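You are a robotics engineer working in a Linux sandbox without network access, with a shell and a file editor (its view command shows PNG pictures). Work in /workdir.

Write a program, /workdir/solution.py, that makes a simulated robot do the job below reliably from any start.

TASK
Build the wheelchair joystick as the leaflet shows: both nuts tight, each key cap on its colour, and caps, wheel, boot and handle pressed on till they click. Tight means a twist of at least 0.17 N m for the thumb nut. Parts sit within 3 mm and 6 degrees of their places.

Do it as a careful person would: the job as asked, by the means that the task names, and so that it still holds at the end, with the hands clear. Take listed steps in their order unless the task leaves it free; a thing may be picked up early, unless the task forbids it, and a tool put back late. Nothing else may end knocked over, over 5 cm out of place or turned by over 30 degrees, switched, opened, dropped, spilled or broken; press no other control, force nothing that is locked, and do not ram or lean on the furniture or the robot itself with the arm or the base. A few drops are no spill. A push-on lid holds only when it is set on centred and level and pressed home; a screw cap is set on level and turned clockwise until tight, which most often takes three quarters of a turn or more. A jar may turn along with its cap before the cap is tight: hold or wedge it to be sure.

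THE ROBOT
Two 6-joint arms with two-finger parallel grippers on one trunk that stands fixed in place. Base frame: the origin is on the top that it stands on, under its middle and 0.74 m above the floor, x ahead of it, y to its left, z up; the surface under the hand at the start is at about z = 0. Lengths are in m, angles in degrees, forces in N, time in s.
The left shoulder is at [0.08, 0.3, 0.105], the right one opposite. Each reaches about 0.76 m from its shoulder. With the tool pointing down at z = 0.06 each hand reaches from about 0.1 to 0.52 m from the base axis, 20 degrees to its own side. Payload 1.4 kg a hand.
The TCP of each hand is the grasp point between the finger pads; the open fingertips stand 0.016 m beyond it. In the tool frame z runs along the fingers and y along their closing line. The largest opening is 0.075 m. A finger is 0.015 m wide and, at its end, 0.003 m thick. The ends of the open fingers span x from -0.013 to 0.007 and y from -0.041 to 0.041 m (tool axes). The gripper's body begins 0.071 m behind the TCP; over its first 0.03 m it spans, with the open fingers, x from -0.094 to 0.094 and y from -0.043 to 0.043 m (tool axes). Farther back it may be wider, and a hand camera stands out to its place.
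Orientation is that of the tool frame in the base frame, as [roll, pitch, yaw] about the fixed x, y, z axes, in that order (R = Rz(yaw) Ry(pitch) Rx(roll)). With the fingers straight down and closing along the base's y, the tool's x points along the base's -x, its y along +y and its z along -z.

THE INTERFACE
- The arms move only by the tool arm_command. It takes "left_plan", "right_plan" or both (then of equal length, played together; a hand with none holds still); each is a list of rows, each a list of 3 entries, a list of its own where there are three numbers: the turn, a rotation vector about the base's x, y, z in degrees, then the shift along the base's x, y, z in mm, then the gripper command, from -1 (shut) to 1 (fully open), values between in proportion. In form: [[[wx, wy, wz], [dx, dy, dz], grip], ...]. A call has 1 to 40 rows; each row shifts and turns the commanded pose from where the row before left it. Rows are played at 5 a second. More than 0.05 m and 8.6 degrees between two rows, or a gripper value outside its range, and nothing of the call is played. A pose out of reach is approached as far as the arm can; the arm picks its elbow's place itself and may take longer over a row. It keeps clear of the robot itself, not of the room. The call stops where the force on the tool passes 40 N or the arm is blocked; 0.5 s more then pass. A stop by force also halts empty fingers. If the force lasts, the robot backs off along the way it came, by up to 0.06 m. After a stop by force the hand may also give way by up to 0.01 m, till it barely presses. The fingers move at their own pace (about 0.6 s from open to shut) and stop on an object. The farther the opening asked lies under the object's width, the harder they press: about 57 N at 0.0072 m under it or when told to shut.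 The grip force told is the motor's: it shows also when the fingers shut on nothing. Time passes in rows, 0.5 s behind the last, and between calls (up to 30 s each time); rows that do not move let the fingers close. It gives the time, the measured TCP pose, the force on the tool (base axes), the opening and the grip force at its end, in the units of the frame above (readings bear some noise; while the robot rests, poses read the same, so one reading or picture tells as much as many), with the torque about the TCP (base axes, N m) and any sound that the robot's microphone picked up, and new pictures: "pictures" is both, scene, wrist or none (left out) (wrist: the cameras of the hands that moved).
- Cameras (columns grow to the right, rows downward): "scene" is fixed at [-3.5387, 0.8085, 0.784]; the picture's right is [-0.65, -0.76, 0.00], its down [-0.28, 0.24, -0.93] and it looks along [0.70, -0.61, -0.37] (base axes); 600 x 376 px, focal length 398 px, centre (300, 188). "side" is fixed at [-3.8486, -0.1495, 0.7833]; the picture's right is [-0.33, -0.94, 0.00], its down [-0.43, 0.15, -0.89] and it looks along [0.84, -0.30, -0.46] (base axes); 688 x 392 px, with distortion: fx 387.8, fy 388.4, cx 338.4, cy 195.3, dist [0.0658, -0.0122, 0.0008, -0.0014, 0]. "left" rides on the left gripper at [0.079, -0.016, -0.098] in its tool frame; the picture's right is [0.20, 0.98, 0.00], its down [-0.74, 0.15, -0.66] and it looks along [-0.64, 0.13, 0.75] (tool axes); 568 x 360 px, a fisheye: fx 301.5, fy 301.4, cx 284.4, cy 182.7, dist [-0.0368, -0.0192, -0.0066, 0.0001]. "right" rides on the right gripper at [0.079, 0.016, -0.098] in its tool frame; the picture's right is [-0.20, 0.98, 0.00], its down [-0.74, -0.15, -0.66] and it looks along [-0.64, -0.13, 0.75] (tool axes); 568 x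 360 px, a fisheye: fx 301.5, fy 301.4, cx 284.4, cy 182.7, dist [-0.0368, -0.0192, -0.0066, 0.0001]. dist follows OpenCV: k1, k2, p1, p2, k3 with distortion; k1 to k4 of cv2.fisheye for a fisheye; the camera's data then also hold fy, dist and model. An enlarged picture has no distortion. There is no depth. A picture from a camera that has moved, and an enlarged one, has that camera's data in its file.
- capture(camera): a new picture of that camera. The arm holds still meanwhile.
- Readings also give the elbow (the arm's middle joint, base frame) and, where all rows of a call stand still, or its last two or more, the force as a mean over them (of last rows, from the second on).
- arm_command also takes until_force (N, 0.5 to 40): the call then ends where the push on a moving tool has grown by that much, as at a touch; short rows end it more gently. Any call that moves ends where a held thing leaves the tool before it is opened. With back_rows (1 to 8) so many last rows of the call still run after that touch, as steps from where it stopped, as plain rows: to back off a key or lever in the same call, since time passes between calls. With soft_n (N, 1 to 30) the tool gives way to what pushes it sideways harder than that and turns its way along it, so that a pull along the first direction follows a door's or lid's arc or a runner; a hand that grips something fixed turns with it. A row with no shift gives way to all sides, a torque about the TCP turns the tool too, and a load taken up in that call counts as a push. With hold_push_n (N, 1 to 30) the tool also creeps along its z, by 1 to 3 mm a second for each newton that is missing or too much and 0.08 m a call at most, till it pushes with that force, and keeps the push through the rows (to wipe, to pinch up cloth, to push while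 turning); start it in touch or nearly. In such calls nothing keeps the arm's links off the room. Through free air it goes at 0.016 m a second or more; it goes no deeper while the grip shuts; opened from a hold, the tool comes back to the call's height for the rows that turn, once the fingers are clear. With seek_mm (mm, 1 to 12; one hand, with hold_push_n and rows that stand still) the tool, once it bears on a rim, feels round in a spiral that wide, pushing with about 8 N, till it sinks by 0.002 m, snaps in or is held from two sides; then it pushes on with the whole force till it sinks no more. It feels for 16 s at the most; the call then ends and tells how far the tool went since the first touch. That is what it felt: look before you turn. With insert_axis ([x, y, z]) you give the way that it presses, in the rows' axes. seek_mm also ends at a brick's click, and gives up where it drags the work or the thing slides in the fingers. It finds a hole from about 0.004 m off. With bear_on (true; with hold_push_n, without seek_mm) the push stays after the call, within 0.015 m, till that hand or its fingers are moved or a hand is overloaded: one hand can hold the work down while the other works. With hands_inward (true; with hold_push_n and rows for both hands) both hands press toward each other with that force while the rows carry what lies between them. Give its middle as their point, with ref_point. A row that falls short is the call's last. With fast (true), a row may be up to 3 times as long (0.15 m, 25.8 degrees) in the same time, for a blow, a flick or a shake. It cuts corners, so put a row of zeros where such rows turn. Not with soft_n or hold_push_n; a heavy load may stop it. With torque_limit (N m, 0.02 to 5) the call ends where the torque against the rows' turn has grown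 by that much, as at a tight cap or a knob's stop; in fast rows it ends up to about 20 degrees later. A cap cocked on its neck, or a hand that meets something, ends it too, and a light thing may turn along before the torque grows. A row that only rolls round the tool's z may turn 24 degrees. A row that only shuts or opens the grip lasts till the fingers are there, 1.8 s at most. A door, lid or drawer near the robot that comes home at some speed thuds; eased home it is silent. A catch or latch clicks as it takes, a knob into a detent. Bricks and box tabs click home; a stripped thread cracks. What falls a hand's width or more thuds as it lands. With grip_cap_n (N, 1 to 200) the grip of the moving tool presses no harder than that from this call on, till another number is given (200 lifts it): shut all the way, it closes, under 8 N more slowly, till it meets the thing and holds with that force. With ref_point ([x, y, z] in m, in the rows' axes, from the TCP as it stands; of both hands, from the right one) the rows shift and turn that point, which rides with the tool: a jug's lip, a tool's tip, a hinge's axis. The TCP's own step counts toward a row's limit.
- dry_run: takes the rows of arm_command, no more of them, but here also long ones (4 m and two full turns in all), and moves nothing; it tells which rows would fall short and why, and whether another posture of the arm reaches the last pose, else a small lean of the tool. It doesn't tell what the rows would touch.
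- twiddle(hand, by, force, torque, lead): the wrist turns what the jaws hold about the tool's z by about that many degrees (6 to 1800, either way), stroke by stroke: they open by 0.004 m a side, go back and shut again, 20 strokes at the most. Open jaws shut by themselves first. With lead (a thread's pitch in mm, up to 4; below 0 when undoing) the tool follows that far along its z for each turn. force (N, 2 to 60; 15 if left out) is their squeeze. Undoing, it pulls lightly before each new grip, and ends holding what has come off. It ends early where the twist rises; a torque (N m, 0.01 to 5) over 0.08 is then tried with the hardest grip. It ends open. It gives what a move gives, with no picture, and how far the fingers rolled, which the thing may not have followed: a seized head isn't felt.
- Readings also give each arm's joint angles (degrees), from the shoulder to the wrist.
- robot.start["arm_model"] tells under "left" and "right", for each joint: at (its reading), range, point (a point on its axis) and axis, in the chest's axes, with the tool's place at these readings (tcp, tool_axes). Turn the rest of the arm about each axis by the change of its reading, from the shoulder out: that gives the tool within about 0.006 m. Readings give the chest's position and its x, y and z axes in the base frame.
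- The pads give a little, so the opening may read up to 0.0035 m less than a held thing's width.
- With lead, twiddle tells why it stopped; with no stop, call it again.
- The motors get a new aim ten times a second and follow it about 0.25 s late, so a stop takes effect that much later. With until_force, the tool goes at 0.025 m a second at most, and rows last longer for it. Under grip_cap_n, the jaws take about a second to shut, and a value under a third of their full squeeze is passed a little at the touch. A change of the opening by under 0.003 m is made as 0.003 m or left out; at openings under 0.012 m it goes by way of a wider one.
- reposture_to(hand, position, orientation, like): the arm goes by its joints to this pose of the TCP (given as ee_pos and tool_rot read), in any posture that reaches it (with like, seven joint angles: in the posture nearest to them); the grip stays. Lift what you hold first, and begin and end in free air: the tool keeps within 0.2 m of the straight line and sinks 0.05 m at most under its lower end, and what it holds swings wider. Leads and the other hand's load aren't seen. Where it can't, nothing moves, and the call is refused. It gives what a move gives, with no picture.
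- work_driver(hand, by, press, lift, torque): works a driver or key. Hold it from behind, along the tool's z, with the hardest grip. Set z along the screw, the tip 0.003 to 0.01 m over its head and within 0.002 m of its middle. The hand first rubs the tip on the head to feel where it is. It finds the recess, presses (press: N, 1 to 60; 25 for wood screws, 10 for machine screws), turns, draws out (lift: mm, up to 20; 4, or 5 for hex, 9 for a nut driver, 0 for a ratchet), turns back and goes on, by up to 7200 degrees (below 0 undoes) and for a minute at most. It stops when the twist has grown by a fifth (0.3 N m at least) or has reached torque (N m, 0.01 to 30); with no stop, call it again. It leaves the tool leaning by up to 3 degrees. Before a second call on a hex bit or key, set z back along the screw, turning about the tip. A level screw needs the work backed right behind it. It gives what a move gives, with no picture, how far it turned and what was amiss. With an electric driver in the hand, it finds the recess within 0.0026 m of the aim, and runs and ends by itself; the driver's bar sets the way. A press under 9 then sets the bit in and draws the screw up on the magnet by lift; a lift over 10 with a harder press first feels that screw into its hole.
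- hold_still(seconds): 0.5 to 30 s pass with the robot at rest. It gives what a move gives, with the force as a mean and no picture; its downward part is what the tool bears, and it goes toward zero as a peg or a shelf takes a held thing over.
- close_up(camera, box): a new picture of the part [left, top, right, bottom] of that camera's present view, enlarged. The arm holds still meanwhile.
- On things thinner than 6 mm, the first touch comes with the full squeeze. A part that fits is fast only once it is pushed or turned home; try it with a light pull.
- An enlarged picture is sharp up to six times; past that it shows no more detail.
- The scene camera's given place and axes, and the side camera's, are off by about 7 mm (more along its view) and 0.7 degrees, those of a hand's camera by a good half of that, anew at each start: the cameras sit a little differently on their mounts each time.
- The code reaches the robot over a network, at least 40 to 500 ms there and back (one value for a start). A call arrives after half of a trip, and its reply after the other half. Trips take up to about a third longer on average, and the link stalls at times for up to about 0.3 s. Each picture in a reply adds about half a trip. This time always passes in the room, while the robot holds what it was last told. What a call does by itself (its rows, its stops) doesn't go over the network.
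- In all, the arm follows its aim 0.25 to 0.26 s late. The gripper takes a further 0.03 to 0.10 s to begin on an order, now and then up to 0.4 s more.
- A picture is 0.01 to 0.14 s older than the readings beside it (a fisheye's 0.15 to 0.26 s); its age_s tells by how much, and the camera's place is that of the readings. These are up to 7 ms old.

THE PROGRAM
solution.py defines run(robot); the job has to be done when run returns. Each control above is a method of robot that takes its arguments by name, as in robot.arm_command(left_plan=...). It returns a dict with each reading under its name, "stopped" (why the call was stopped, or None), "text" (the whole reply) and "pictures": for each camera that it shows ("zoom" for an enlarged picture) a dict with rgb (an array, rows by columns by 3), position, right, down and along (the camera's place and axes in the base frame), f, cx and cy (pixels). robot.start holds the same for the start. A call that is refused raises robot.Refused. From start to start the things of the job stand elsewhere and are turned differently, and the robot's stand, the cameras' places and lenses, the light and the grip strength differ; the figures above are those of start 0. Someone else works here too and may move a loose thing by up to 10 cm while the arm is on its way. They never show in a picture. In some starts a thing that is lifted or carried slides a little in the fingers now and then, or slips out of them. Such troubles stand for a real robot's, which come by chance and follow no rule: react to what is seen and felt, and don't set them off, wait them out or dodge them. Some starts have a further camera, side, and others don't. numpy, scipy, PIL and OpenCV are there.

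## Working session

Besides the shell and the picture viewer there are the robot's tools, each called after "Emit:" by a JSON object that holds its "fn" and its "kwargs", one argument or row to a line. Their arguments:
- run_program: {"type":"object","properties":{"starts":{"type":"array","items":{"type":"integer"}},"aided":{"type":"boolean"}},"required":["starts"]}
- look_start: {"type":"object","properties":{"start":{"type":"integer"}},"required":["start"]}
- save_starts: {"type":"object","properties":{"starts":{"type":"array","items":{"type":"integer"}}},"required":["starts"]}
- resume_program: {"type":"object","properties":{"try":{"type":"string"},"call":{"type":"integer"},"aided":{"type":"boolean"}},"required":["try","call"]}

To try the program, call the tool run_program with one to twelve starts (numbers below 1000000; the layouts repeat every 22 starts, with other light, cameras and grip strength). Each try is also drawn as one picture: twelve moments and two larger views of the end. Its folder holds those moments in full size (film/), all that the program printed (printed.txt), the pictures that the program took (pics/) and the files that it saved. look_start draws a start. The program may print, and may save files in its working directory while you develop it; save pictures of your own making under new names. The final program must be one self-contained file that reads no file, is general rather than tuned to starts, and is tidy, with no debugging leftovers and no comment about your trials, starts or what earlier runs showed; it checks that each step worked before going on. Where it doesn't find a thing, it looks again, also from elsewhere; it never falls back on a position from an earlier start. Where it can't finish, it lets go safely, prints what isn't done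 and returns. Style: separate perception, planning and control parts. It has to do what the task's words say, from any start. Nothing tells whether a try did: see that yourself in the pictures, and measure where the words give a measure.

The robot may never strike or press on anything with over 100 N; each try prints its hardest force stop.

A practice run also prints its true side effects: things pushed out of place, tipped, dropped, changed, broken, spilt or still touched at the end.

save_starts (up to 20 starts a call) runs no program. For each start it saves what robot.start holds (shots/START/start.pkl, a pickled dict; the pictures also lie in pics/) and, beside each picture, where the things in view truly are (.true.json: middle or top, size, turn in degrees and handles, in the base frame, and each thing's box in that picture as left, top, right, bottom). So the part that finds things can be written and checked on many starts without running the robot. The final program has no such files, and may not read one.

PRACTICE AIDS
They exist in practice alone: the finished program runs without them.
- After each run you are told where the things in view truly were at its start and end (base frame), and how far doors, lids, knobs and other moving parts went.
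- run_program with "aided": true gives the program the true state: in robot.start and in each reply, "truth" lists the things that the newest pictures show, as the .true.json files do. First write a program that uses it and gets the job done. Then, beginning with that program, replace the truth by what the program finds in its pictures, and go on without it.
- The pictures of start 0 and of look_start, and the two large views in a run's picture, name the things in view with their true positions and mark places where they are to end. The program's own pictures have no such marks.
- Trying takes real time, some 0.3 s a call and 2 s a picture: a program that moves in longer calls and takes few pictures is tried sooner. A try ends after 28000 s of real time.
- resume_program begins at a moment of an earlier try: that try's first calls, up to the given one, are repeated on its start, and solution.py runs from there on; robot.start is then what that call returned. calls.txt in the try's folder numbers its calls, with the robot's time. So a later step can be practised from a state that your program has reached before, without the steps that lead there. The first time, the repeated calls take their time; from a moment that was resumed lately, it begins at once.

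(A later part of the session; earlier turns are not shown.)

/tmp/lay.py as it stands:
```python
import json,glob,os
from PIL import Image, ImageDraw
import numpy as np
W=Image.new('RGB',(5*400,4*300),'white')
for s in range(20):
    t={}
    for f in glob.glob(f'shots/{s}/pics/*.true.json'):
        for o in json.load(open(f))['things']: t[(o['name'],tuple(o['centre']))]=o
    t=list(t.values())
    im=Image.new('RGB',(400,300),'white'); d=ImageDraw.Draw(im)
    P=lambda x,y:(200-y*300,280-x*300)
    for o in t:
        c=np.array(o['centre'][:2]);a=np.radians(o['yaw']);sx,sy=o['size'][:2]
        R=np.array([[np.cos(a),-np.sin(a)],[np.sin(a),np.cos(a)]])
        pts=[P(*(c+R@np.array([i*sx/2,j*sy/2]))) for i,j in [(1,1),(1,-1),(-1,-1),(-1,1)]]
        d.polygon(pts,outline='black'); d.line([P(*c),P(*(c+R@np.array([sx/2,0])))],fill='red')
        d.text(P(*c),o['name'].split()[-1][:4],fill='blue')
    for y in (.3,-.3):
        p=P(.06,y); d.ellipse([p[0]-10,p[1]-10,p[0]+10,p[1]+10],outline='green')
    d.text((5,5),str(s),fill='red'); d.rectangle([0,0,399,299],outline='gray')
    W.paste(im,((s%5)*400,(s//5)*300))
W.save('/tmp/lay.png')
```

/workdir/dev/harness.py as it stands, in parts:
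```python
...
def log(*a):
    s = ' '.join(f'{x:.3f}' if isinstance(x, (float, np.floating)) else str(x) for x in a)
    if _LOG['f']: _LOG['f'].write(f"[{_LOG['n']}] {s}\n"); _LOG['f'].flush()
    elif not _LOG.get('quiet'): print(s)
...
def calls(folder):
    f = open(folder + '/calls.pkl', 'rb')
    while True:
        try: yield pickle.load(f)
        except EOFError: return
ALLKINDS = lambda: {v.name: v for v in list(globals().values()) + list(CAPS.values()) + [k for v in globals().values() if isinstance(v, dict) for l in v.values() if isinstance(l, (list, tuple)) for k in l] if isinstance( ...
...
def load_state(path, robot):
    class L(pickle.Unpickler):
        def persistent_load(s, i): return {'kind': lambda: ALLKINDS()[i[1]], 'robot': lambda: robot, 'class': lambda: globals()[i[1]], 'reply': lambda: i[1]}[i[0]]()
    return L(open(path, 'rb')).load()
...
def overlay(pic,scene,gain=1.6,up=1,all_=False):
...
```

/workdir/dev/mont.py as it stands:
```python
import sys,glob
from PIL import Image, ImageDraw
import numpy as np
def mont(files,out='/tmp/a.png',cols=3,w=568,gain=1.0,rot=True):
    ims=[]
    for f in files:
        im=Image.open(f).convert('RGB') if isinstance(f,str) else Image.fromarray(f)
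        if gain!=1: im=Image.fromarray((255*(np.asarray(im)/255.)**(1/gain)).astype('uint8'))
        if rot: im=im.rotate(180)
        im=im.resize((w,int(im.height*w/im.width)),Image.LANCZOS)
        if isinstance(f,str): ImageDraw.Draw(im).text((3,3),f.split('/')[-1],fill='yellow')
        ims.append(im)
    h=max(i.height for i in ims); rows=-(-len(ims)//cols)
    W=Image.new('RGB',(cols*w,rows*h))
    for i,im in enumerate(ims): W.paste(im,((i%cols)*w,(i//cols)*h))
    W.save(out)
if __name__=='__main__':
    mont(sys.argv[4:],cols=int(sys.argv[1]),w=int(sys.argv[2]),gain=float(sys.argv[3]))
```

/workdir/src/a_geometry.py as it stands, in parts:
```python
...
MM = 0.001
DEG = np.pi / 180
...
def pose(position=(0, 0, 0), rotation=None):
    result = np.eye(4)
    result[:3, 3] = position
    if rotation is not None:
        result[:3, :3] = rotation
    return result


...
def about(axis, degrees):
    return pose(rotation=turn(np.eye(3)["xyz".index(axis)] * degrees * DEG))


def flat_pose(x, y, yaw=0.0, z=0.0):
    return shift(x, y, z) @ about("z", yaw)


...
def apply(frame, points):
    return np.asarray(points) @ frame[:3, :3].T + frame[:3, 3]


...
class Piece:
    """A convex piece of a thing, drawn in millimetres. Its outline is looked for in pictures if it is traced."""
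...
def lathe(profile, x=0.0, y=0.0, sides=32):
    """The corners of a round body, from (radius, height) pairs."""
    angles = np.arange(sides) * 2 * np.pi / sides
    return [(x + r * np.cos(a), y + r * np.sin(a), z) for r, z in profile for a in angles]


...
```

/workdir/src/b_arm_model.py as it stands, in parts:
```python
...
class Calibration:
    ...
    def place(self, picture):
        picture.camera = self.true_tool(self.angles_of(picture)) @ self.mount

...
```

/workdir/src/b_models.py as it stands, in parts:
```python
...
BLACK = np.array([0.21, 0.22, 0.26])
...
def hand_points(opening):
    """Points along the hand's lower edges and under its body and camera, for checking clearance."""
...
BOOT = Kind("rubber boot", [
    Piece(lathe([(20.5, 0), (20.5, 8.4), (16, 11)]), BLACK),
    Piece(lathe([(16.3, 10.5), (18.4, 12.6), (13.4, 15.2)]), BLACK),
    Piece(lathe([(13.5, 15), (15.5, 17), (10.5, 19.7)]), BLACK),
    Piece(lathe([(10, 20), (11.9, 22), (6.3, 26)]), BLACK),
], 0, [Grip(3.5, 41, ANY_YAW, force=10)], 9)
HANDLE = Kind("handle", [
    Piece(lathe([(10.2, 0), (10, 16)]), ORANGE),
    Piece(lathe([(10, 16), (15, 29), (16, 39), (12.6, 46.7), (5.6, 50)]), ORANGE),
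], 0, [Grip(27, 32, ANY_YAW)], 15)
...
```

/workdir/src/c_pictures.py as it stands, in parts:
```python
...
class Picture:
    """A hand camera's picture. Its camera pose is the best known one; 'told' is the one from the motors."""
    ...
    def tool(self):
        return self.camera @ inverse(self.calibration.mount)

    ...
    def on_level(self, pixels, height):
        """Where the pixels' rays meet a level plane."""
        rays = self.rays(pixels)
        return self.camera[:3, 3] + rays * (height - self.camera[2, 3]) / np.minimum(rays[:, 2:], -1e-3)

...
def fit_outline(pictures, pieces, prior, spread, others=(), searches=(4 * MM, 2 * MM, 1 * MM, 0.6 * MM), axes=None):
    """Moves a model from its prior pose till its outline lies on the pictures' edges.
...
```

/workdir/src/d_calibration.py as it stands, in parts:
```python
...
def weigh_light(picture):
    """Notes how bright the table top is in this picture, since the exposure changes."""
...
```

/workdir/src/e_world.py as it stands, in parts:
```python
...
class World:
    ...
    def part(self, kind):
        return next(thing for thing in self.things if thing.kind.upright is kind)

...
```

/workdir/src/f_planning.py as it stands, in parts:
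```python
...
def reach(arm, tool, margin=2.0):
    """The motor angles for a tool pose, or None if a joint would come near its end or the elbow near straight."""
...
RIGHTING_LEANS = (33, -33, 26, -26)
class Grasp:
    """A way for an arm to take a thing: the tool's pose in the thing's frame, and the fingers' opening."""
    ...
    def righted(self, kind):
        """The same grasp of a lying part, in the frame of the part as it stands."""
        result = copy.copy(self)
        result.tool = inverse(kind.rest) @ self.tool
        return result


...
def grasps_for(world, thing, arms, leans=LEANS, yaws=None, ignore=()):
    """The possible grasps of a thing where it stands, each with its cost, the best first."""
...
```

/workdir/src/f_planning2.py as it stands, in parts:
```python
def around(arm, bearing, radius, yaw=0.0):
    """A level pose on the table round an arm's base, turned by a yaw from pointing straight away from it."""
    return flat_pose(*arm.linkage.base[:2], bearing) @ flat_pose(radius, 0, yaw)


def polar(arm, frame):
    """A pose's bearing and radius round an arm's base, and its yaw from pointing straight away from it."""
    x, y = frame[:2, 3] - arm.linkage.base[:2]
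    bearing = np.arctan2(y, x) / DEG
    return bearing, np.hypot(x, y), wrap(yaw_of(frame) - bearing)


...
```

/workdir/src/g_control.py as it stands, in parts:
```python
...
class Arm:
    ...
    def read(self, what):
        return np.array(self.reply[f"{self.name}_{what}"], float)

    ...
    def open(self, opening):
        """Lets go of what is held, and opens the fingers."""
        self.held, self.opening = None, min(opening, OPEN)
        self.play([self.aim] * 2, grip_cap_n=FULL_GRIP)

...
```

```bash
cd /workdir && cat dev/env.py; cat > dev/t_push.py <<'EOF'
exec(open('dev/env.py').read())
for f in sorted(glob.glob(f'runs/{sys.argv[1]}*')):
    if not os.path.exists(f+'/calls.pkl'): continue
    prev=[]; rows=[]
    for n,(name,k,r) in enumerate(calls(f)):
        if name=='arm_command' and 'right_plan' in k:
            r={a:b for a,b in r.items() if a!='pictures'}
            if 'torque_limit' in k:
                a,b=prev[-2],prev[-1]
                p=np.array(a['right_ee_pos']); bear=np.arctan2(p[1]+.3,p[0]-.06)/DEG; R=about('z',-bear)[:3,:3]
                tr=lambda r:[(t['yaw'],t['tilt']) for t in r['truth'] if t['name']=='joystick case'] or [(np.nan,np.nan)]
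                rows.append(np.r_[n,np.hypot(p[0]-.06,p[1]+.3)*1e3,R@(np.array(b['right_ee_pos'])-p)*1e3,R@b['right_force'],R@b['right_wrist_torque'],R@r['right_force'],R@r['right_wrist_torque'],tr(b)[0][1],tr(r)[0][0]-tr(a)[0][0]])
            prev.append(r)
    rows=np.array(rows)
    if not len(rows): continue
    print(f)
    for m in (rows[:,1]<290,rows[:,1]>=290):
        if m.sum()>2:
            x=rows[m][1:-1]; a=np.nanmean(x,0)
            print('  r',a[1].round(),'n',len(x),'d',a[2:5].round(1),'F',a[5:8].round(1),'T',a[8:11],'| F',a[11:14].round(1),'T',a[14:17],'tilt',a[17].round(1),'turn',a[18].round(1))
EOF
python3 dev/t_push.py 031; python3 dev/t_push.py 029
```

```text
import os
os.environ['OMP_NUM_THREADS']=os.environ['OPENBLAS_NUM_THREADS']='1'
import glob,pickle,sys,time,json
for _f in sorted(glob.glob('/workdir/src/*.py')): exec(compile(open(_f).read(),_f,'exec'))
exec(open('/workdir/dev/harness.py').read())
exec(open('/workdir/dev/mont.py').read().split('if __name__')[0]); exec(open('/workdir/dev/plot.py').read())
np.set_printoptions(precision=2,suppress=True,linewidth=200)
def toolpose(r,h): return pose(r[h+'_ee_pos'],Rotation.from_euler('xyz',r[h+'_tool_rot'],degrees=True).as_matrix())
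def rectify(pic,frame,xr,yr,ppm=6,grid=10,gain=1.8):
    xs=np.arange(xr[0],xr[1],1/ppm); ys=np.arange(yr[1],yr[0],-1/ppm); X,Y=np.meshgrid(xs,ys)
    uv=pic.pixels(apply(frame,np.c_[X.ravel(),Y.ravel(),0*X.ravel()]*MM)).reshape(*X.shape,2).astype('float32')
    im=cv2.remap(pic.rgb,uv,None,cv2.INTER_CUBIC); im=(255*(im/255.)**(1/gain)).astype('uint8'); o=im.copy()
    for x in np.arange(np.ceil(xr[0]/grid)*grid,xr[1],grid):
        u=int(round((x-xr[0])*ppm)); cv2.line(o,(u,0),(u,9999),(0,255,255),1); cv2.putText(im,f'{x:.0f}',(u+1,10),0,0.33,(255,255,0))
    for y in np.arange(np.ceil(yr[0]/grid)*grid,yr[1],grid):
        u=int(round((yr[1]-y)*ppm)); cv2.line(o,(0,u),(9999,u),(0,255,255),1); cv2.putText(im,f'{y:.0f}',(0,u-1),0,0.33,(255,255,0))
    return cv2.addWeighted(im,0.75,o,0.25,0)
runs/031_start1
  r 204.0 n 3 d [-2.4  1.3 -0.9] F [ 2.2 -1.  12. ] T [ 0.03  0.37 -0.02] | F [ 0.3 -0.5 11.7] T [ 0.   -0.09  0.04] tilt 0.7 turn -4.0
runs/031_start15
  r 223.0 n 10 d [-1.6  0.7 -1.3] F [ 1.6  0.  15.4] T [-0.01  0.49 -0.01] | F [ 0.4 -0.5 14.8] T [-0.01  0.04  0.04] tilt 0.1 turn -0.4
  r 373.0 n 10 d [-1.3  1.2 -2.8] F [-1.2 -0.6 12.6] T [-0.02 -0.19  0.01] | F [ 1.6 -0.2 13.8] T [-0.04  0.23  0.02] tilt 0.0 turn -0.1
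runs/031_start3
  r 202.0 n 7 d [-0.2  1.2 -0.9] F [-0.4 -0.1 11.1] T [-0.08 -0.07 -0.02] | F [ 0.2 -0.4 11.9] T [-0.03 -0.06  0.03] tilt 0.0 turn -0.1
runs/031_start4
  r 225.0 n 10 d [-1.   0.6 -1.4] F [ 1.4 -0.1 13.9] T [-0.01  0.26 -0.03] | F [ 0.5 -0.2 13.3] T [-0.05 -0.01  0.05] tilt 0.0 turn 0.0
  r 371.0 n 10 d [-1.3 -0.2 -2.6] F [ 0.4  0.3 12.2] T [-0.03 -0.02 -0.01] | F [ 1.1 -0.1 12.6] T [-0.05  0.09  0.02] tilt 0.0 turn -0.2
runs/031_start6
  r 221.0 n 10 d [-1.2  1.7 -1.6] F [ 0.1 -0.8 15. ] T [0.1  0.08 0.  ] | F [ 0.8 -0.5 15.4] T [0.   0.12 0.03] tilt 0.0 turn -0.1
  r 373.0 n 10 d [-1.2  2.  -2.6] F [-1.5 -1.2 11.8] T [ 0.   -0.3   0.01] | F [ 1.  -0.6 13.3] T [0.01 0.16 0.02] tilt 0.0 turn 0.1
runs/031_start9
  r 216.0 n 10 d [-0.8  0.5 -1. ] F [ 1.3  0.6 11.5] T [-0.06  0.15 -0.03] | F [ 0.7  0.3 11.3] T [ 0.   -0.04  0.03] tilt 0.0 turn 0.0
  r 365.0 n 10 d [-1.5  1.2 -1.9] F [ 0.  -0.6 10.4] T [-0.07 -0.24  0.  ] | F [ 1.7  0.  11.3] T [-0.03  0.16  0.02] tilt 0.0 turn -0.1
runs/029_start4
  r 225.0 n 10 d [-1.1 -0.1 -1.4] F [-0.1 -0.1 12.9] T [-0.02  0.07 -0.02] | F [ 0.3 -0.2 13.2] T [-0.06  0.03  0.05] tilt 0.0 turn 0.0
  r 371.0 n 10 d [-1.2 -0.8 -2.5] F [ 0.5  0.1 13.1] T [-0.06  0.04 -0.02] | F [ 1.   0.1 13. ] T [-0.07  0.03  0.04] tilt 0.0 turn 0.0
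```

```bash
cd /workdir && for s in 0 12; do echo "=== $s"; grep -E "FOUND|TAKE|PUT|STEP|SETBACK" runs/031_start$s/log.txt | cut -c1-90 | awk '{printf "%s ;", $0} NR%2==0{print ""}' | sed 's/  */ /g'; done; ls runs/031_start0/*.pkl runs/031_start12/*.pkl; cat dev/lay.py | head -40
```

```text
=== 0
[138] TAKE case [ 313.79 -182.24 -0.3 ] right 0 0 75.000 ;[147] PUT case [ 354.61 -220.86 0. ] 25.000 ;
[155] STEP circuit board ;[156] TAKE circuit board [ 184.39 -267.38 0.09] right 0 0 40.000 ;
[159] SETBACK the circuit board is not where it was ;[178] FOUND circuit board [ 126.59 -276.92 -0.03] -87.905 ;
[178] STEP circuit board ;[179] TAKE speed wheel [330.57 -63.07 0.08] right 345 0 43.500 ;
[188] PUT speed wheel [132.58 -8.71 0. ] 96.000 ;[197] TAKE green cap [ 221.79 -189.46 0.03] right 45 0 36.000 ;
[206] PUT green cap [ 348.38 -382.49 0. ] -56.000 ;[215] TAKE stick unit [317.98 1.79 0.57] right 75 0 32.000 ;
[224] PUT stick unit [ 260.74 -522.74 0. ] -128.000 ;[234] TAKE thumb nut [373.37 -30.54 0.03] right 345 0 43.500 ;
[243] PUT thumb nut [ 331.38 -469.37 0. ] -12.000 ;[253] TAKE speed wheel [132.22 -9.53 0.12] right 345 0 43.500 ;
[262] PUT speed wheel [ 339.32 -319.33 0. ] -4.000 ;[271] TAKE speed wheel [ 338.97 -320.89 0.12] right 15 0 43.500 ;
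[280] PUT speed wheel [ 398.29 -422.93 0. ] -40.000 ;[288] SETBACK the circuit board cannot be brought within reach ;
[307] STEP circuit board ;[308] TAKE lying handle [ 510.61 -172.74 -0.24] right 0 0 54.000 ;
[318] PUT lying handle [ 347.74 -577.66 0. ] -44.000 ;[328] TAKE rubber boot [ 410.22 -311.07 0.18] right 15 0 63.000 ;
[340] PUT rubber boot [ 416.5 -349.9 0. ] -28.000 ;[351] TAKE cover [164.66 140.18 -0.07] left 180 0 75.000 ;
[361] PUT cover [46.04 99.96 0. ] 172.000 ;[373] TAKE thumb nut [ 131.58 -343.44 -0.15] right 330 -38 43.500 ;
[383] PUT thumb nut [ 195.45 -473.16 0. ] -72.000 ;[393] TAKE rubber boot [ 416.68 -349.57 1.17] right 0 0 63.000 ;
[402] PUT rubber boot [ 399.22 -511.77 0. ] -32.000 ;[411] TAKE red cap [ 528.74 -237.16 -0.05] right 105 0 36.000 ;
[425] PUT red cap [ 334.06 -421.82 0. ] -124.000 ;[433] SETBACK the circuit board cannot be brought within reach ;
[452] STEP circuit board ;[453] TAKE green cap [ 348.68 -383.02 -0.18] right 75 0 36.000 ;
[462] PUT green cap [ 250.13 -581.67 0. ] -116.000 ;[471] TAKE cover [ 46.17 100.06 0.15] right 180 0 75.000 ;
[481] PUT cover [ 451.26 -382.96 0. ] -72.000 ;[481] SETBACK there is no free way for the hand ;
[482] PUT cover [191.51 -30.16 0. ] 124.000 ;[490] STEP circuit board ;
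[493] TAKE cover [192.37 -29.58 0.73] left 180 0 75.000 ;[502] PUT cover [158.89 4.54 0. ] 72.000 ;
[513] TAKE cover [158.8 5.02 0.71] right 0 0 75.000 ;[522] PUT cover [147.09 49.51 0. ] 96.000 ;
[531] TAKE cover [146.3 48.11 0.73] right 0 0 75.000 ;[540] PUT cover [ 357.08 -341.55 0. ] 12.000 ;
[550] TAKE cover [ 357.17 -341.37 0.14] right 0 0 75.000 ;[559] PUT cover [ 416.5 -349.9 0. ] -8.000 ;
[568] TAKE cover [ 416.99 -350.11 0.32] right 0 0 75.000 ;[577] PUT cover [ 451.26 -382.96 0. ] -32.000 ;
[586] TAKE red cap [ 334.72 -422.1 -0.19] right 105 0 36.000 ;[595] PUT red cap [ 320.46 -518.35 0. ] -160.000 ;
[603] SETBACK the circuit board cannot be brought within reach ;[622] STEP circuit board ;
[623] TAKE yellow cap [ 261.92 -430.91 -0.13] right 345 0 36.000 ;[633] PUT yellow cap [ 286.52 -464.38 0. ] 24.000 ;
[642] TAKE speed wheel [ 398.38 -423.21 0.09] right 315 0 43.500 ;[651] PUT speed wheel [ 190. -524.97 0. ] -40.000 ;
[660] TAKE cover [ 451.83 -383.42 0.34] right 0 0 75.000 ;[669] PUT cover [ 435.88 -436.61 0. ] -40.000 ;
[678] TAKE yellow cap [ 287.12 -464.59 -0.15] right 345 0 36.000 ;[687] PUT yellow cap [ 293.95 -599.24 0. ] -12.000 ;
[696] TAKE thumb nut [ 331.25 -469.67 0.13] right 345 0 43.500 ;[705] PUT thumb nut [ 156.44 -497.53 0. ] -44.000 ;
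[714] TAKE thumb nut [ 195.05 -474.9 0.19] right 345 0 43.500 ;[723] PUT thumb nut [ 283.68 -631.42 0. ] -116.000 ;
[731] SETBACK the circuit board cannot be brought within reach ;=== 12
[127] TAKE case [126.42 148.17 -0.02] left 0 0 75.000 ;[138] PUT case [233.16 -86.28 0. ] 41.000 ;
[146] STEP circuit board ;[147] TAKE circuit board [306.6 190.79 0.2 ] left 270 0 40.000 ;
[156] PUT circuit board [142.35 29.9 0. ] 56.000 ;[168] TAKE circuit board [141.52 29.07 0.65] right 0 0 40.000 ;
[201] STEP stick unit ;[202] TAKE green cap [ 308.12 -108.58 -0.1 ] right 315 0 36.000 ;
[211] PUT green cap [ 353.54 -237.63 0. ] 52.000 ;[220] TAKE lying handle [ 231.89 -195.5 0.03] right 0 0 54.000 ;
[229] PUT lying handle [ 359.37 -320.93 0. ] -4.000 ;[238] TAKE thumb nut [157.14 -61.9 0.09] right 105 0 43.500 ;
[247] PUT thumb nut [132.68 -8.91 0. ] -24.000 ;[257] TAKE speed wheel [ 407.18 -124.03 0.13] right 30 0 43.500 ;
[260] SETBACK the speed wheel is not where it was ;[279] FOUND speed wheel [ 407.7 -123.73 -0.29] 2.360 ;
[279] STEP stick unit ;[280] TAKE speed wheel [ 407.7 -123.73 -0.29] right 30 0 43.500 ;
[289] PUT speed wheel [ 342.01 -402.61 0. ] -40.000 ;[298] TAKE green cap [ 353.01 -237.33 -0.08] right 315 0 36.000 ;
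[307] PUT green cap [ 396.79 -252.68 0. ] 68.000 ;[318] TAKE thumb nut [132.7 -10. 0.25] left 300 0 43.500 ;
[327] PUT thumb nut [119.14 34.83 0. ] -20.000 ;[340] TAKE green cap [ 396.85 -252.15 -0.08] right 285 0 36.000 ;
[350] PUT green cap [ 272.01 -412.67 0. ] 72.000 ;[361] TAKE red cap [263.46 98.86 -0.28] left 330 0 36.000 ;
[370] PUT red cap [74.06 99.76 0. ] -12.000 ;[384] TAKE thumb nut [118.19 34.13 0.35] left 315 0 43.500 ;
[393] PUT thumb nut [129.56 93.92 0. ] -0.000 ;[401] SETBACK the stick unit cannot be brought within reach ;
[417] STEP stick unit ;[422] TAKE lying handle [ 360.37 -319.92 0.86] right 0 0 54.000 ;
[431] PUT lying handle [ 419.22 -325.11 0. ] -4.000 ;[440] TAKE thumb nut [129.28 93.72 0.3 ] right 75 0 43.500 ;
[451] PUT thumb nut [ 425.38 -404.74 0. ] -96.000 ;[461] TAKE lying handle [ 419.82 -323.73 0.5 ] right 0 0 54.000 ;
[470] PUT lying handle [ 436.4 -352.89 0. ] -8.000 ;[481] TAKE red cap [ 72.92 100.32 -0.21] left 345 -28 36.000 ;
[490] PUT red cap [18.29 97.81 0. ] 176.000 ;[506] TAKE speed wheel [ 343.12 -402.44 0.04] right 30 0 43.500 ;
[515] PUT speed wheel [ 370.71 -438.29 0. ] -24.000 ;[525] TAKE green cap [ 272.97 -411.43 -0.03] right 315 -15 36.000 ;
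[534] PUT green cap [ 324.98 -440.84 0. ] 52.000 ;[543] SETBACK the stick unit cannot be brought within reach ;
[559] STEP stick unit ;[560] TAKE red cap [17.47 97.68 -0.12] right 180 -38 36.000 ;
[560] SETBACK there is no free way for the hand ;[573] STEP stick unit ;
[574] TAKE red cap [17.47 97.68 -0.12] right 180 -38 36.000 ;[574] SETBACK there is no free way for the hand ;
[581] STEP stick unit ;[582] TAKE red cap [17.47 97.68 -0.12] right 180 -38 36.000 ;
[582] SETBACK there is no free way for the hand ;runs/031_start0/calls.pkl
runs/031_start0/state_137.pkl
runs/031_start12/calls.pkl
runs/031_start12/state_124.pkl
runs/031_start12/state_201.pkl
def layout(s):
    out=[]
    for f in sorted(glob.glob(f'/workdir/shots/{s}/pics/*.true.json')):
        for o in json.load(open(f))['things']:
            if not any(o['name']==q['name'] and o['centre']==q['centre'] for q in out): out.append(o)
    return out
def leafpiece(): return [Piece([(s,y,z) for s in (-210,210) for y,z in ((-96.5,0),(38.5,265),(96.5,0))],PALE)]
```

```bash
cd /workdir && ls dev; cat > dev/t_h.py <<'EOF'
exec(open('dev/env.py').read())
for path in ('runs/031_start6/state_754.pkl', sorted(glob.glob('runs/031_start15/state_*.pkl'),key=lambda p:int(p.split('_')[-1][:-4]))[-1],'runs/031_start4/state_689.pkl'):
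    job=load_state(path,None); w=job.world; h=w.part(HANDLE)
    print(path,h.kind.name,h.pose[:3,3]/MM,polar(job.right,h.pose))
    gs=grasps_for(w,h,w.arms,RIGHTING_LEANS)
    print([(round(c,1),g.arm.name,g.yaw,g.lean) for c,g in gs])
    print([(round(c,1),g.arm.name,g.yaw,g.lean) for c,g in grasps_for(w,h,w.arms)])
    for yaw,lean in itertools.product((0,180),(45,33,26,-26,-33)):
        g=Grasp(job.right,h.kind,h.kind.grips[0],yaw,lean); s=g.righted(h.kind)
        z=s.tool[:3,2]; tl=np.degrees(np.arcsin(s.tool[2,0]))
        pts=apply(s.tool,hand_points(g.opening)); pts0=apply(g.tool,hand_points(g.opening))
        ok=[(r,y) for r in (0.15,0.2,0.25,0.3,0.35,0.4,0.45) for y in range(-180,180,20) if reach(job.right,around(job.right,0,r,y)@s.tool,5.0) is not None]
        print(yaw,lean,'tool z',z,'x-up',round(tl),'low body',round(pts[hand_points(g.opening)[:,2]<-.02,2].min()/MM),round(pts0[hand_points(g.opening)[:,2]<-.02,2].min()/MM),len(ok),sorted({r for r,y in ok}))
EOF
python3 dev/t_h.py
```

```text
ba0.py
ba1.py
col.py
ed.py
env.py
harness.py
lay.py
lib0.py
m0.py
m_case.py
m_fing.py
m_parts.py
m_round.py
m_round2.py
meas.py
mk.sh
mont.py
p007.py
plot.py
sh.sh
sv.py
t_acc.py
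t_cal.py
t_find.py
t_grasp.py
t_lay.py
t_push.py
t_slides.py
t_state.py
t_sv.py
t_tab.py
txt.py
x1.py
x2.py
x3.py
x4.py
x5.py
x6.py
x7.py
x_full.py
x_survey.py
xlib.py
runs/031_start6/state_754.pkl lying handle [ 435.18 -158.53   -0.1 ] (np.float64(20.673122439204167), np.float64(0.4010034455440136), np.float64(-70.79513164690285))
[(np.float64(1.4), 'right', 0, 26), (np.float64(1.6), 'right', 180, -26), (np.float64(1.7), 'right', 0, 33), (np.float64(1.8), 'right', 180, -33), (np.float64(2.1), 'left', 0, 33)]
[(np.float64(0.2), 'right', 0, 0), (np.float64(0.6), 'right', 180, 0), (np.float64(0.8), 'right', 0, 12), (np.float64(0.8), 'right', 0, -15), (np.float64(1.2), 'right', 180, -15), (np.float64(1.2), 'right', 0, 22), (np.float64(1.2), 'right', 180, 12), (np.float64(1.6), 'right', 0, 32), (np.float64(1.6), 'left', 0, 40), (np.float64(1.6), 'right', 180, -28), (np.float64(2.0), 'right', 0, 40), (np.float64(2.0), 'right', 180, -38)]
0 45 tool z [0.82 0.   0.57] x-up -56 low body -92 4 0 []
0 33 tool z [0.92 0.   0.38] x-up -67 low body -87 31 0 []
0 26 tool z [0.96 0.   0.27] x-up -74 low body -81 46 0 []
0 -26 tool z [ 0.8   0.   -0.59] x-up -54 low body 5 29 54 [0.15, 0.2, 0.25, 0.3, 0.35, 0.4, 0.45]
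0 -33 tool z [ 0.73  0.   -0.69] x-up -46 low body 21 22 59 [0.15, 0.2, 0.25, 0.3, 0.35, 0.4, 0.45]
180 45 tool z [ 0.57  0.   -0.82] x-up 35 low body 41 4 63 [0.15, 0.2, 0.25, 0.3, 0.35, 0.4, 0.45]
180 33 tool z [ 0.73  0.   -0.69] x-up 46 low body 23 31 52 [0.15, 0.2, 0.25, 0.3, 0.35, 0.4, 0.45]
180 26 tool z [ 0.8   0.   -0.59] x-up 54 low body 8 46 44 [0.15, 0.2, 0.25, 0.3, 0.35, 0.4, 0.45]
180 -26 tool z [ 0.96 -0.    0.27] x-up 74 low body -75 29 4 [0.15]
180 -33 tool z [ 0.92 -0.    0.38] x-up 67 low body -80 22 0 []
runs/031_start15/state_1203.pkl lying handle [ 387.8  -198.49   -0.09] (np.float64(17.212142088171067), np.float64(0.34337460895539396), np.float64(-3.5436964631654178))
[(np.float64(1.0), 'right', 0, 26), (np.float64(1.3), 'right', 0, 33)]
[(np.float64(0.0), 'right', 0, 0), (np.float64(0.5), 'right', 0, 12), (np.float64(0.9), 'right', 0, 22), (np.float64(1.3), 'right', 0, 32), (np.float64(1.6), 'right', 0, 40)]
0 45 tool z [0.82 0.   0.57] x-up -56 low body -92 4 0 []
0 33 tool z [0.92 0.   0.38] x-up -67 low body -87 31 0 []
0 26 tool z [0.96 0.   0.27] x-up -74 low body -81 46 0 []
0 -26 tool z [ 0.8   0.   -0.59] x-up -54 low body 5 29 54 [0.15, 0.2, 0.25, 0.3, 0.35, 0.4, 0.45]
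0 -33 tool z [ 0.73  0.   -0.69] x-up -46 low body 21 22 59 [0.15, 0.2, 0.25, 0.3, 0.35, 0.4, 0.45]
180 45 tool z [ 0.57  0.   -0.82] x-up 35 low body 41 4 65 [0.15, 0.2, 0.25, 0.3, 0.35, 0.4, 0.45]
180 33 tool z [ 0.73  0.   -0.69] x-up 46 low body 23 31 52 [0.15, 0.2, 0.25, 0.3, 0.35, 0.4, 0.45]
180 26 tool z [ 0.8   0.   -0.59] x-up 54 low body 8 46 44 [0.15, 0.2, 0.25, 0.3, 0.35, 0.4, 0.45]
180 -26 tool z [ 0.96 -0.    0.27] x-up 74 low body -75 29 5 [0.15]
180 -33 tool z [ 0.92 -0.    0.38] x-up 67 low body -80 22 0 []
runs/031_start4/state_689.pkl lying handle [ 117.34 -404.53    0.08] (np.float64(-61.23485292492817), np.float64(0.11935457774905935), np.float64(-106.49236322310205))
[(np.float64(1.4), 'right', 0, -26), (np.float64(1.7), 'right', 0, -33), (np.float64(1.9), 'right', 180, 26)]
[(np.float64(0.4), 'right', 180, 0), (np.float64(0.6), 'right', 0, 0), (np.float64(0.8), 'right', 180, -15), (np.float64(1.1), 'right', 180, 12), (np.float64(1.1), 'right', 0, -15), (np.float64(1.3), 'right', 0, 12), (np.float64(1.5), 'right', 0, -28), (np.float64(1.7), 'right', 0, -38), (np.float64(1.7), 'right', 180, 22), (np.float64(2.3), 'right', 180, 32), (np.float64(3.0), 'right', 180, 32)]
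0 45 tool z [0.82 0.   0.57] x-up -56 low body -92 4 0 []
0 33 tool z [0.92 0.   0.38] x-up -67 low body -87 31 0 []
0 26 tool z [0.96 0.   0.27] x-up -74 low body -81 46 0 []
0 -26 tool z [ 0.8   0.   -0.59] x-up -54 low body 5 29 54 [0.15, 0.2, 0.25, 0.3, 0.35, 0.4, 0.45]
0 -33 tool z [ 0.73  0.   -0.69] x-up -46 low body 21 22 60 [0.15, 0.2, 0.25, 0.3, 0.35, 0.4, 0.45]
180 45 tool z [ 0.57  0.   -0.82] x-up 35 low body 41 4 67 [0.15, 0.2, 0.25, 0.3, 0.35, 0.4, 0.45]
180 33 tool z [ 0.73  0.   -0.69] x-up 46 low body 23 31 54 [0.15, 0.2, 0.25, 0.3, 0.35, 0.4, 0.45]
180 26 tool z [ 0.8   0.   -0.59] x-up 54 low body 8 46 45 [0.15, 0.2, 0.25, 0.3, 0.35, 0.4, 0.45]
180 -26 tool z [ 0.96 -0.    0.27] x-up 74 low body -75 29 4 [0.15]
180 -33 tool z [ 0.92 -0.    0.38] x-up 67 low body -80 22 0 []
```

```bash
cd /workdir && cp -r src src_bak6 && cat >> dev/env.py <<'EOF'
def states(folder): return sorted(glob.glob(folder+'/state_*.pkl'),key=lambda p:int(p.split('_')[-1][:-4]))
def state_before(folder,n): return load_state([p for p in states(folder) if int(p.split('_')[-1][:-4])<=n][-1],None)
def pics_at(folder,ns,job=None):
    """pictures of the given calls, placed with the run's calibration"""
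    out={}; first=int(open(folder+'/log.txt').readline().split(']')[0][1:]); first=0 if first<5 else first
    for n,(name,k,r) in enumerate(calls(folder),first):
        if n in ns:
            job=job or state_before(folder,max(ns)); arm=getattr(job,k['camera']); p=Picture(list(r['pictures'].values())[0])
            arm.reply=dict(last); arm.reply.update(r)
            p.calibration,p.opening,p.told_tool=arm.calibration,arm.width,arm.told; arm.calibration.place(p); weigh_light(p); p.truth=r.get('truth'); out[n]=p
        if name in('arm_command','start'): last={a:b for a,b in r.items() if a!='pictures'}
        if n>=max(ns): break
    return out
def looks(folder,pattern):
    import re
    return [int(m[1]) for l in open(folder+'/log.txt') for m in [re.match(r'\[(\d+)\]\s+'+pattern,l)] if m]
EOF
cat > dev/t_boot.py <<'EOF'
exec(open('dev/env.py').read())
def boot(r,h=8.4,top=26):
    return [Piece(lathe([(r,0),(r,h),(16,11)]),BLACK)]+BOOT.pieces[1:]
for f in ('runs/031_start4','runs/031_start6','runs/031_start15','runs/031_start0'):
    ns=looks(f,'look rubber boot')[:3]; job=state_before(f,ns[0]); P=pics_at(f,ns,job)
    for n,p in P.items():
        c=p.on_level(p.size/2,0.013)[0]; out=[]
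        for r in (20.5,20.8,21,21.2,21.4):
            pcs=boot(r); fit=fit_outline([p],pcs,flat_pose(c[0],c[1],0),(.03,.03,3,4,4,.03),p.riders,np.array([6,4,2])*MM)
            a=fit_outline([p],pcs,fit.pose,(.3,.3,2,2,2,.03),p.riders,np.array([1.2,1,.6])*MM)
            b=fit_outline([p],pcs,fit.pose,(.3,.3,2,3,3,3),p.riders,np.array([1.2,1,.6])*MM)
            out.append(f'{r}: {a.support:.2f} | {b.support:.2f} z{b.pose[2,3]/MM:.1f}')
        print(f[-7:],n,'   '.join(out))
EOF
python3 dev/t_boot.py
```

```text
_start4 693 20.5: 0.47 | 0.97 z4.9   20.8: 0.53 | 0.96 z3.2   21: 0.65 | 0.95 z2.0   21.2: 0.88 | 0.94 z0.9   21.4: 0.95 | 0.84 z-0.7
_start4 716 20.5: 0.46 | 0.96 z4.9   20.8: 0.51 | 0.96 z3.2   21: 0.65 | 0.95 z2.0   21.2: 0.89 | 0.95 z0.9   21.4: 0.93 | 0.84 z-0.7
_start4 739 20.5: 0.40 | 0.96 z4.4   20.8: 0.52 | 0.96 z2.8   21: 0.68 | 0.95 z1.7   21.2: 0.87 | 0.96 z0.6   21.4: 0.98 | 0.84 z-0.9
_start6 701 20.5: 0.44 | 0.97 z4.3   20.8: 0.58 | 0.98 z2.9   21: 0.69 | 0.97 z1.8   21.2: 0.89 | 0.98 z0.9   21.4: 0.99 | 0.98 z0.3
_start6 724 20.5: 0.40 | 0.97 z3.8   20.8: 0.60 | 0.96 z2.3   21: 0.79 | 0.97 z1.3   21.2: 0.97 | 0.98 z0.4   21.4: 0.89 | 0.98 z-0.2
start15 1059 20.5: 0.50 | 0.95 z3.8   20.8: 0.60 | 0.97 z2.4   21: 0.76 | 0.97 z1.4   21.2: 0.98 | 0.99 z0.5   21.4: 0.95 | 0.99 z-0.3
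start15 1073 20.5: 0.42 | 0.98 z4.1   20.8: 0.52 | 0.98 z2.8   21: 0.68 | 0.98 z1.8   21.2: 0.83 | 0.98 z0.9   21.4: 0.98 | 0.99 z0.4
start15 1098 20.5: 0.50 | 0.93 z3.8   20.8: 0.58 | 0.93 z2.3   21: 0.75 | 0.95 z1.3   21.2: 0.92 | 0.94 z0.4   21.4: 0.79 | 0.83 z-0.2
_start0 331 20.5: 0.41 | 0.98 z3.9   20.8: 0.60 | 0.96 z2.4   21: 0.76 | 0.97 z1.3   21.2: 0.96 | 0.99 z0.4   21.4: 0.91 | 0.98 z-0.3
_start0 348 20.5: 0.38 | 0.97 z3.9   20.8: 0.58 | 0.98 z2.4   21: 0.73 | 0.97 z1.4   21.2: 0.93 | 0.98 z0.5   21.4: 0.96 | 0.98 z-0.3
_start0 396 20.5: 0.47 | 0.96 z3.6   20.8: 0.64 | 0.96 z2.2   21: 0.92 | 0.97 z1.1   21.2: 0.99 | 0.98 z0.1   21.4: 0.82 | 0.99 z-0.5
```

```bash
cd /workdir && sed -i 's/Piece(lathe(\[(20.5, 0), (20.5, 8.4), (16, 11)\]), BLACK)/Piece(lathe([(21.3, 0), (21.3, 8.4), (16, 11)]), BLACK)/' src/b_models.py && cat > dev/t_scale.py <<'EOF'
exec(open('dev/env.py').read())
import re,collections
K=ALLKINDS(); res=collections.defaultdict(list); cache={}
for f in sorted(glob.glob('runs/031*')):
    want={}; pos=None
    for l in open(f+'/log.txt'):
        m=re.match(r'\[(\d+)\] TAKE (.*) \[(.*)\] (\w+) (\S+) (\S+)',l)
        if m: pos=(m[2],np.array(m[3].split(),float)*MM,m[6])
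        m=re.match(r'\[(\d+)\]\s+look (.*?) \[',l)
        if m and pos and pos[0]==m[2] and m[2] not in('case','cover','circuit board','stick unit'): want[int(m[1])]=pos; pos=None
    if not want: continue
    job=state_before(f,min(want)); P=pics_at(f,list(want),job)
    for n,p in P.items():
        name,c,lean=want[n]; kind=K[name]; yaw=0
        if 'lying' in name: yaw=[t['yaw'] for t in p.truth if 'handle' in t['name']][0]
        best=max((fit_outline([p],kind.pieces,flat_pose(c[0],c[1],y),(.03,.03,3,4,4,.03),p.riders,np.array([6,4,2])*MM) for y in (range(0,360,30) if yaw else [0])),key=lambda f:f.length)
        a=fit_outline([p],kind.pieces,best.pose,(.3,.3,2,2,2,.3),p.riders,np.array([1.2,1,.6])*MM)
        b=fit_outline([p],kind.pieces,best.pose,(.3,.3,2,4,4,4),p.riders,np.array([1.2,1,.6])*MM)
        res[name.split()[-1]].append((a.support,b.support,b.pose[2,3]/MM)); cache[f,n]=(name,p.rgb,)
        show_=overlay(p,[(kind.pieces,b.pose)]); cv2.imwrite(f'/tmp/sc_{name.split()[-1]}_{len(res[name.split()[-1]])}.jpg',show_[...,::-1])
for k,v in res.items():
    v=np.array(v); print(k,len(v),'\n  fixed',np.sort(v[:,0]),'\n  free',np.sort(v[:,1]),'\n  z',np.sort(v[:,2]).round(1))
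EOF
python3 dev/t_scale.py; python3 dev/mont.py 4 400 1.0 /tmp/sc_wheel_[1-4].jpg /tmp/sc_cap_[1357].jpg /tmp/sc_nut_[14].jpg /tmp/sc_handle_[12].jpg
```

```text
wheel 11 
  fixed [0.47 0.51 0.51 0.53 0.55 0.59 0.62 0.64 0.66 0.66 0.75] 
  free [0.63 0.64 0.65 0.65 0.67 0.67 0.68 0.68 0.69 0.71 0.75] 
  z [0.2 1.2 1.3 1.7 2.4 2.6 3.  3.5 4.3 4.4 5.2]
cap 22 
  fixed [0.63 0.8  0.82 0.89 0.89 0.89 0.9  0.9  0.91 0.92 0.92 0.93 0.93 0.93 0.94 0.94 0.94 0.94 0.94 0.95 0.96 1.  ] 
  free [0.77 0.95 0.97 0.97 0.97 0.97 0.97 0.97 0.97 0.98 0.98 0.98 0.98 0.98 0.98 0.99 0.99 0.99 0.99 0.99 1.   1.  ] 
  z [-2.8 -2.7 -2.7 -2.7 -2.6 -2.6 -2.6 -2.5 -2.4 -2.4 -2.4 -2.3 -2.3 -2.2 -2.2 -2.  -1.9 -1.9 -1.8 -1.6 -1.6 -1.1]
nut 20 
  fixed [0.   0.85 0.88 0.92 0.92 0.92 0.94 0.95 0.95 0.95 0.96 0.96 0.96 0.97 0.98 0.99 0.99 0.99 1.   1.  ] 
  free [0.   0.84 0.88 0.91 0.91 0.91 0.93 0.94 0.95 0.95 0.95 0.96 0.97 0.98 0.98 0.99 0.99 1.   1.   1.  ] 
  z [0.  0.4 0.6 0.7 0.8 0.8 0.9 1.  1.  1.1 1.1 1.1 1.2 1.2 1.3 1.4 1.7 2.  2.1 2.7]
handle 4 
  fixed [0.69 0.83 0.86 0.95] 
  free [0.99 0.99 0.99 1.  ] 
  z [0.5 1.5 2.  2.7]
boot 12 
  fixed [0.9  0.91 0.91 0.91 0.92 0.93 0.94 0.97 0.99 0.99 0.99 1.  ] 
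  free [0.91 0.91 0.91 0.91 0.92 0.94 0.97 0.99 0.99 0.99 0.99 0.99] 
  z [-0.2 -0.2 -0.2 -0.2  0.   0.1  0.1  0.1  0.1  0.1  0.2  0.6]
```

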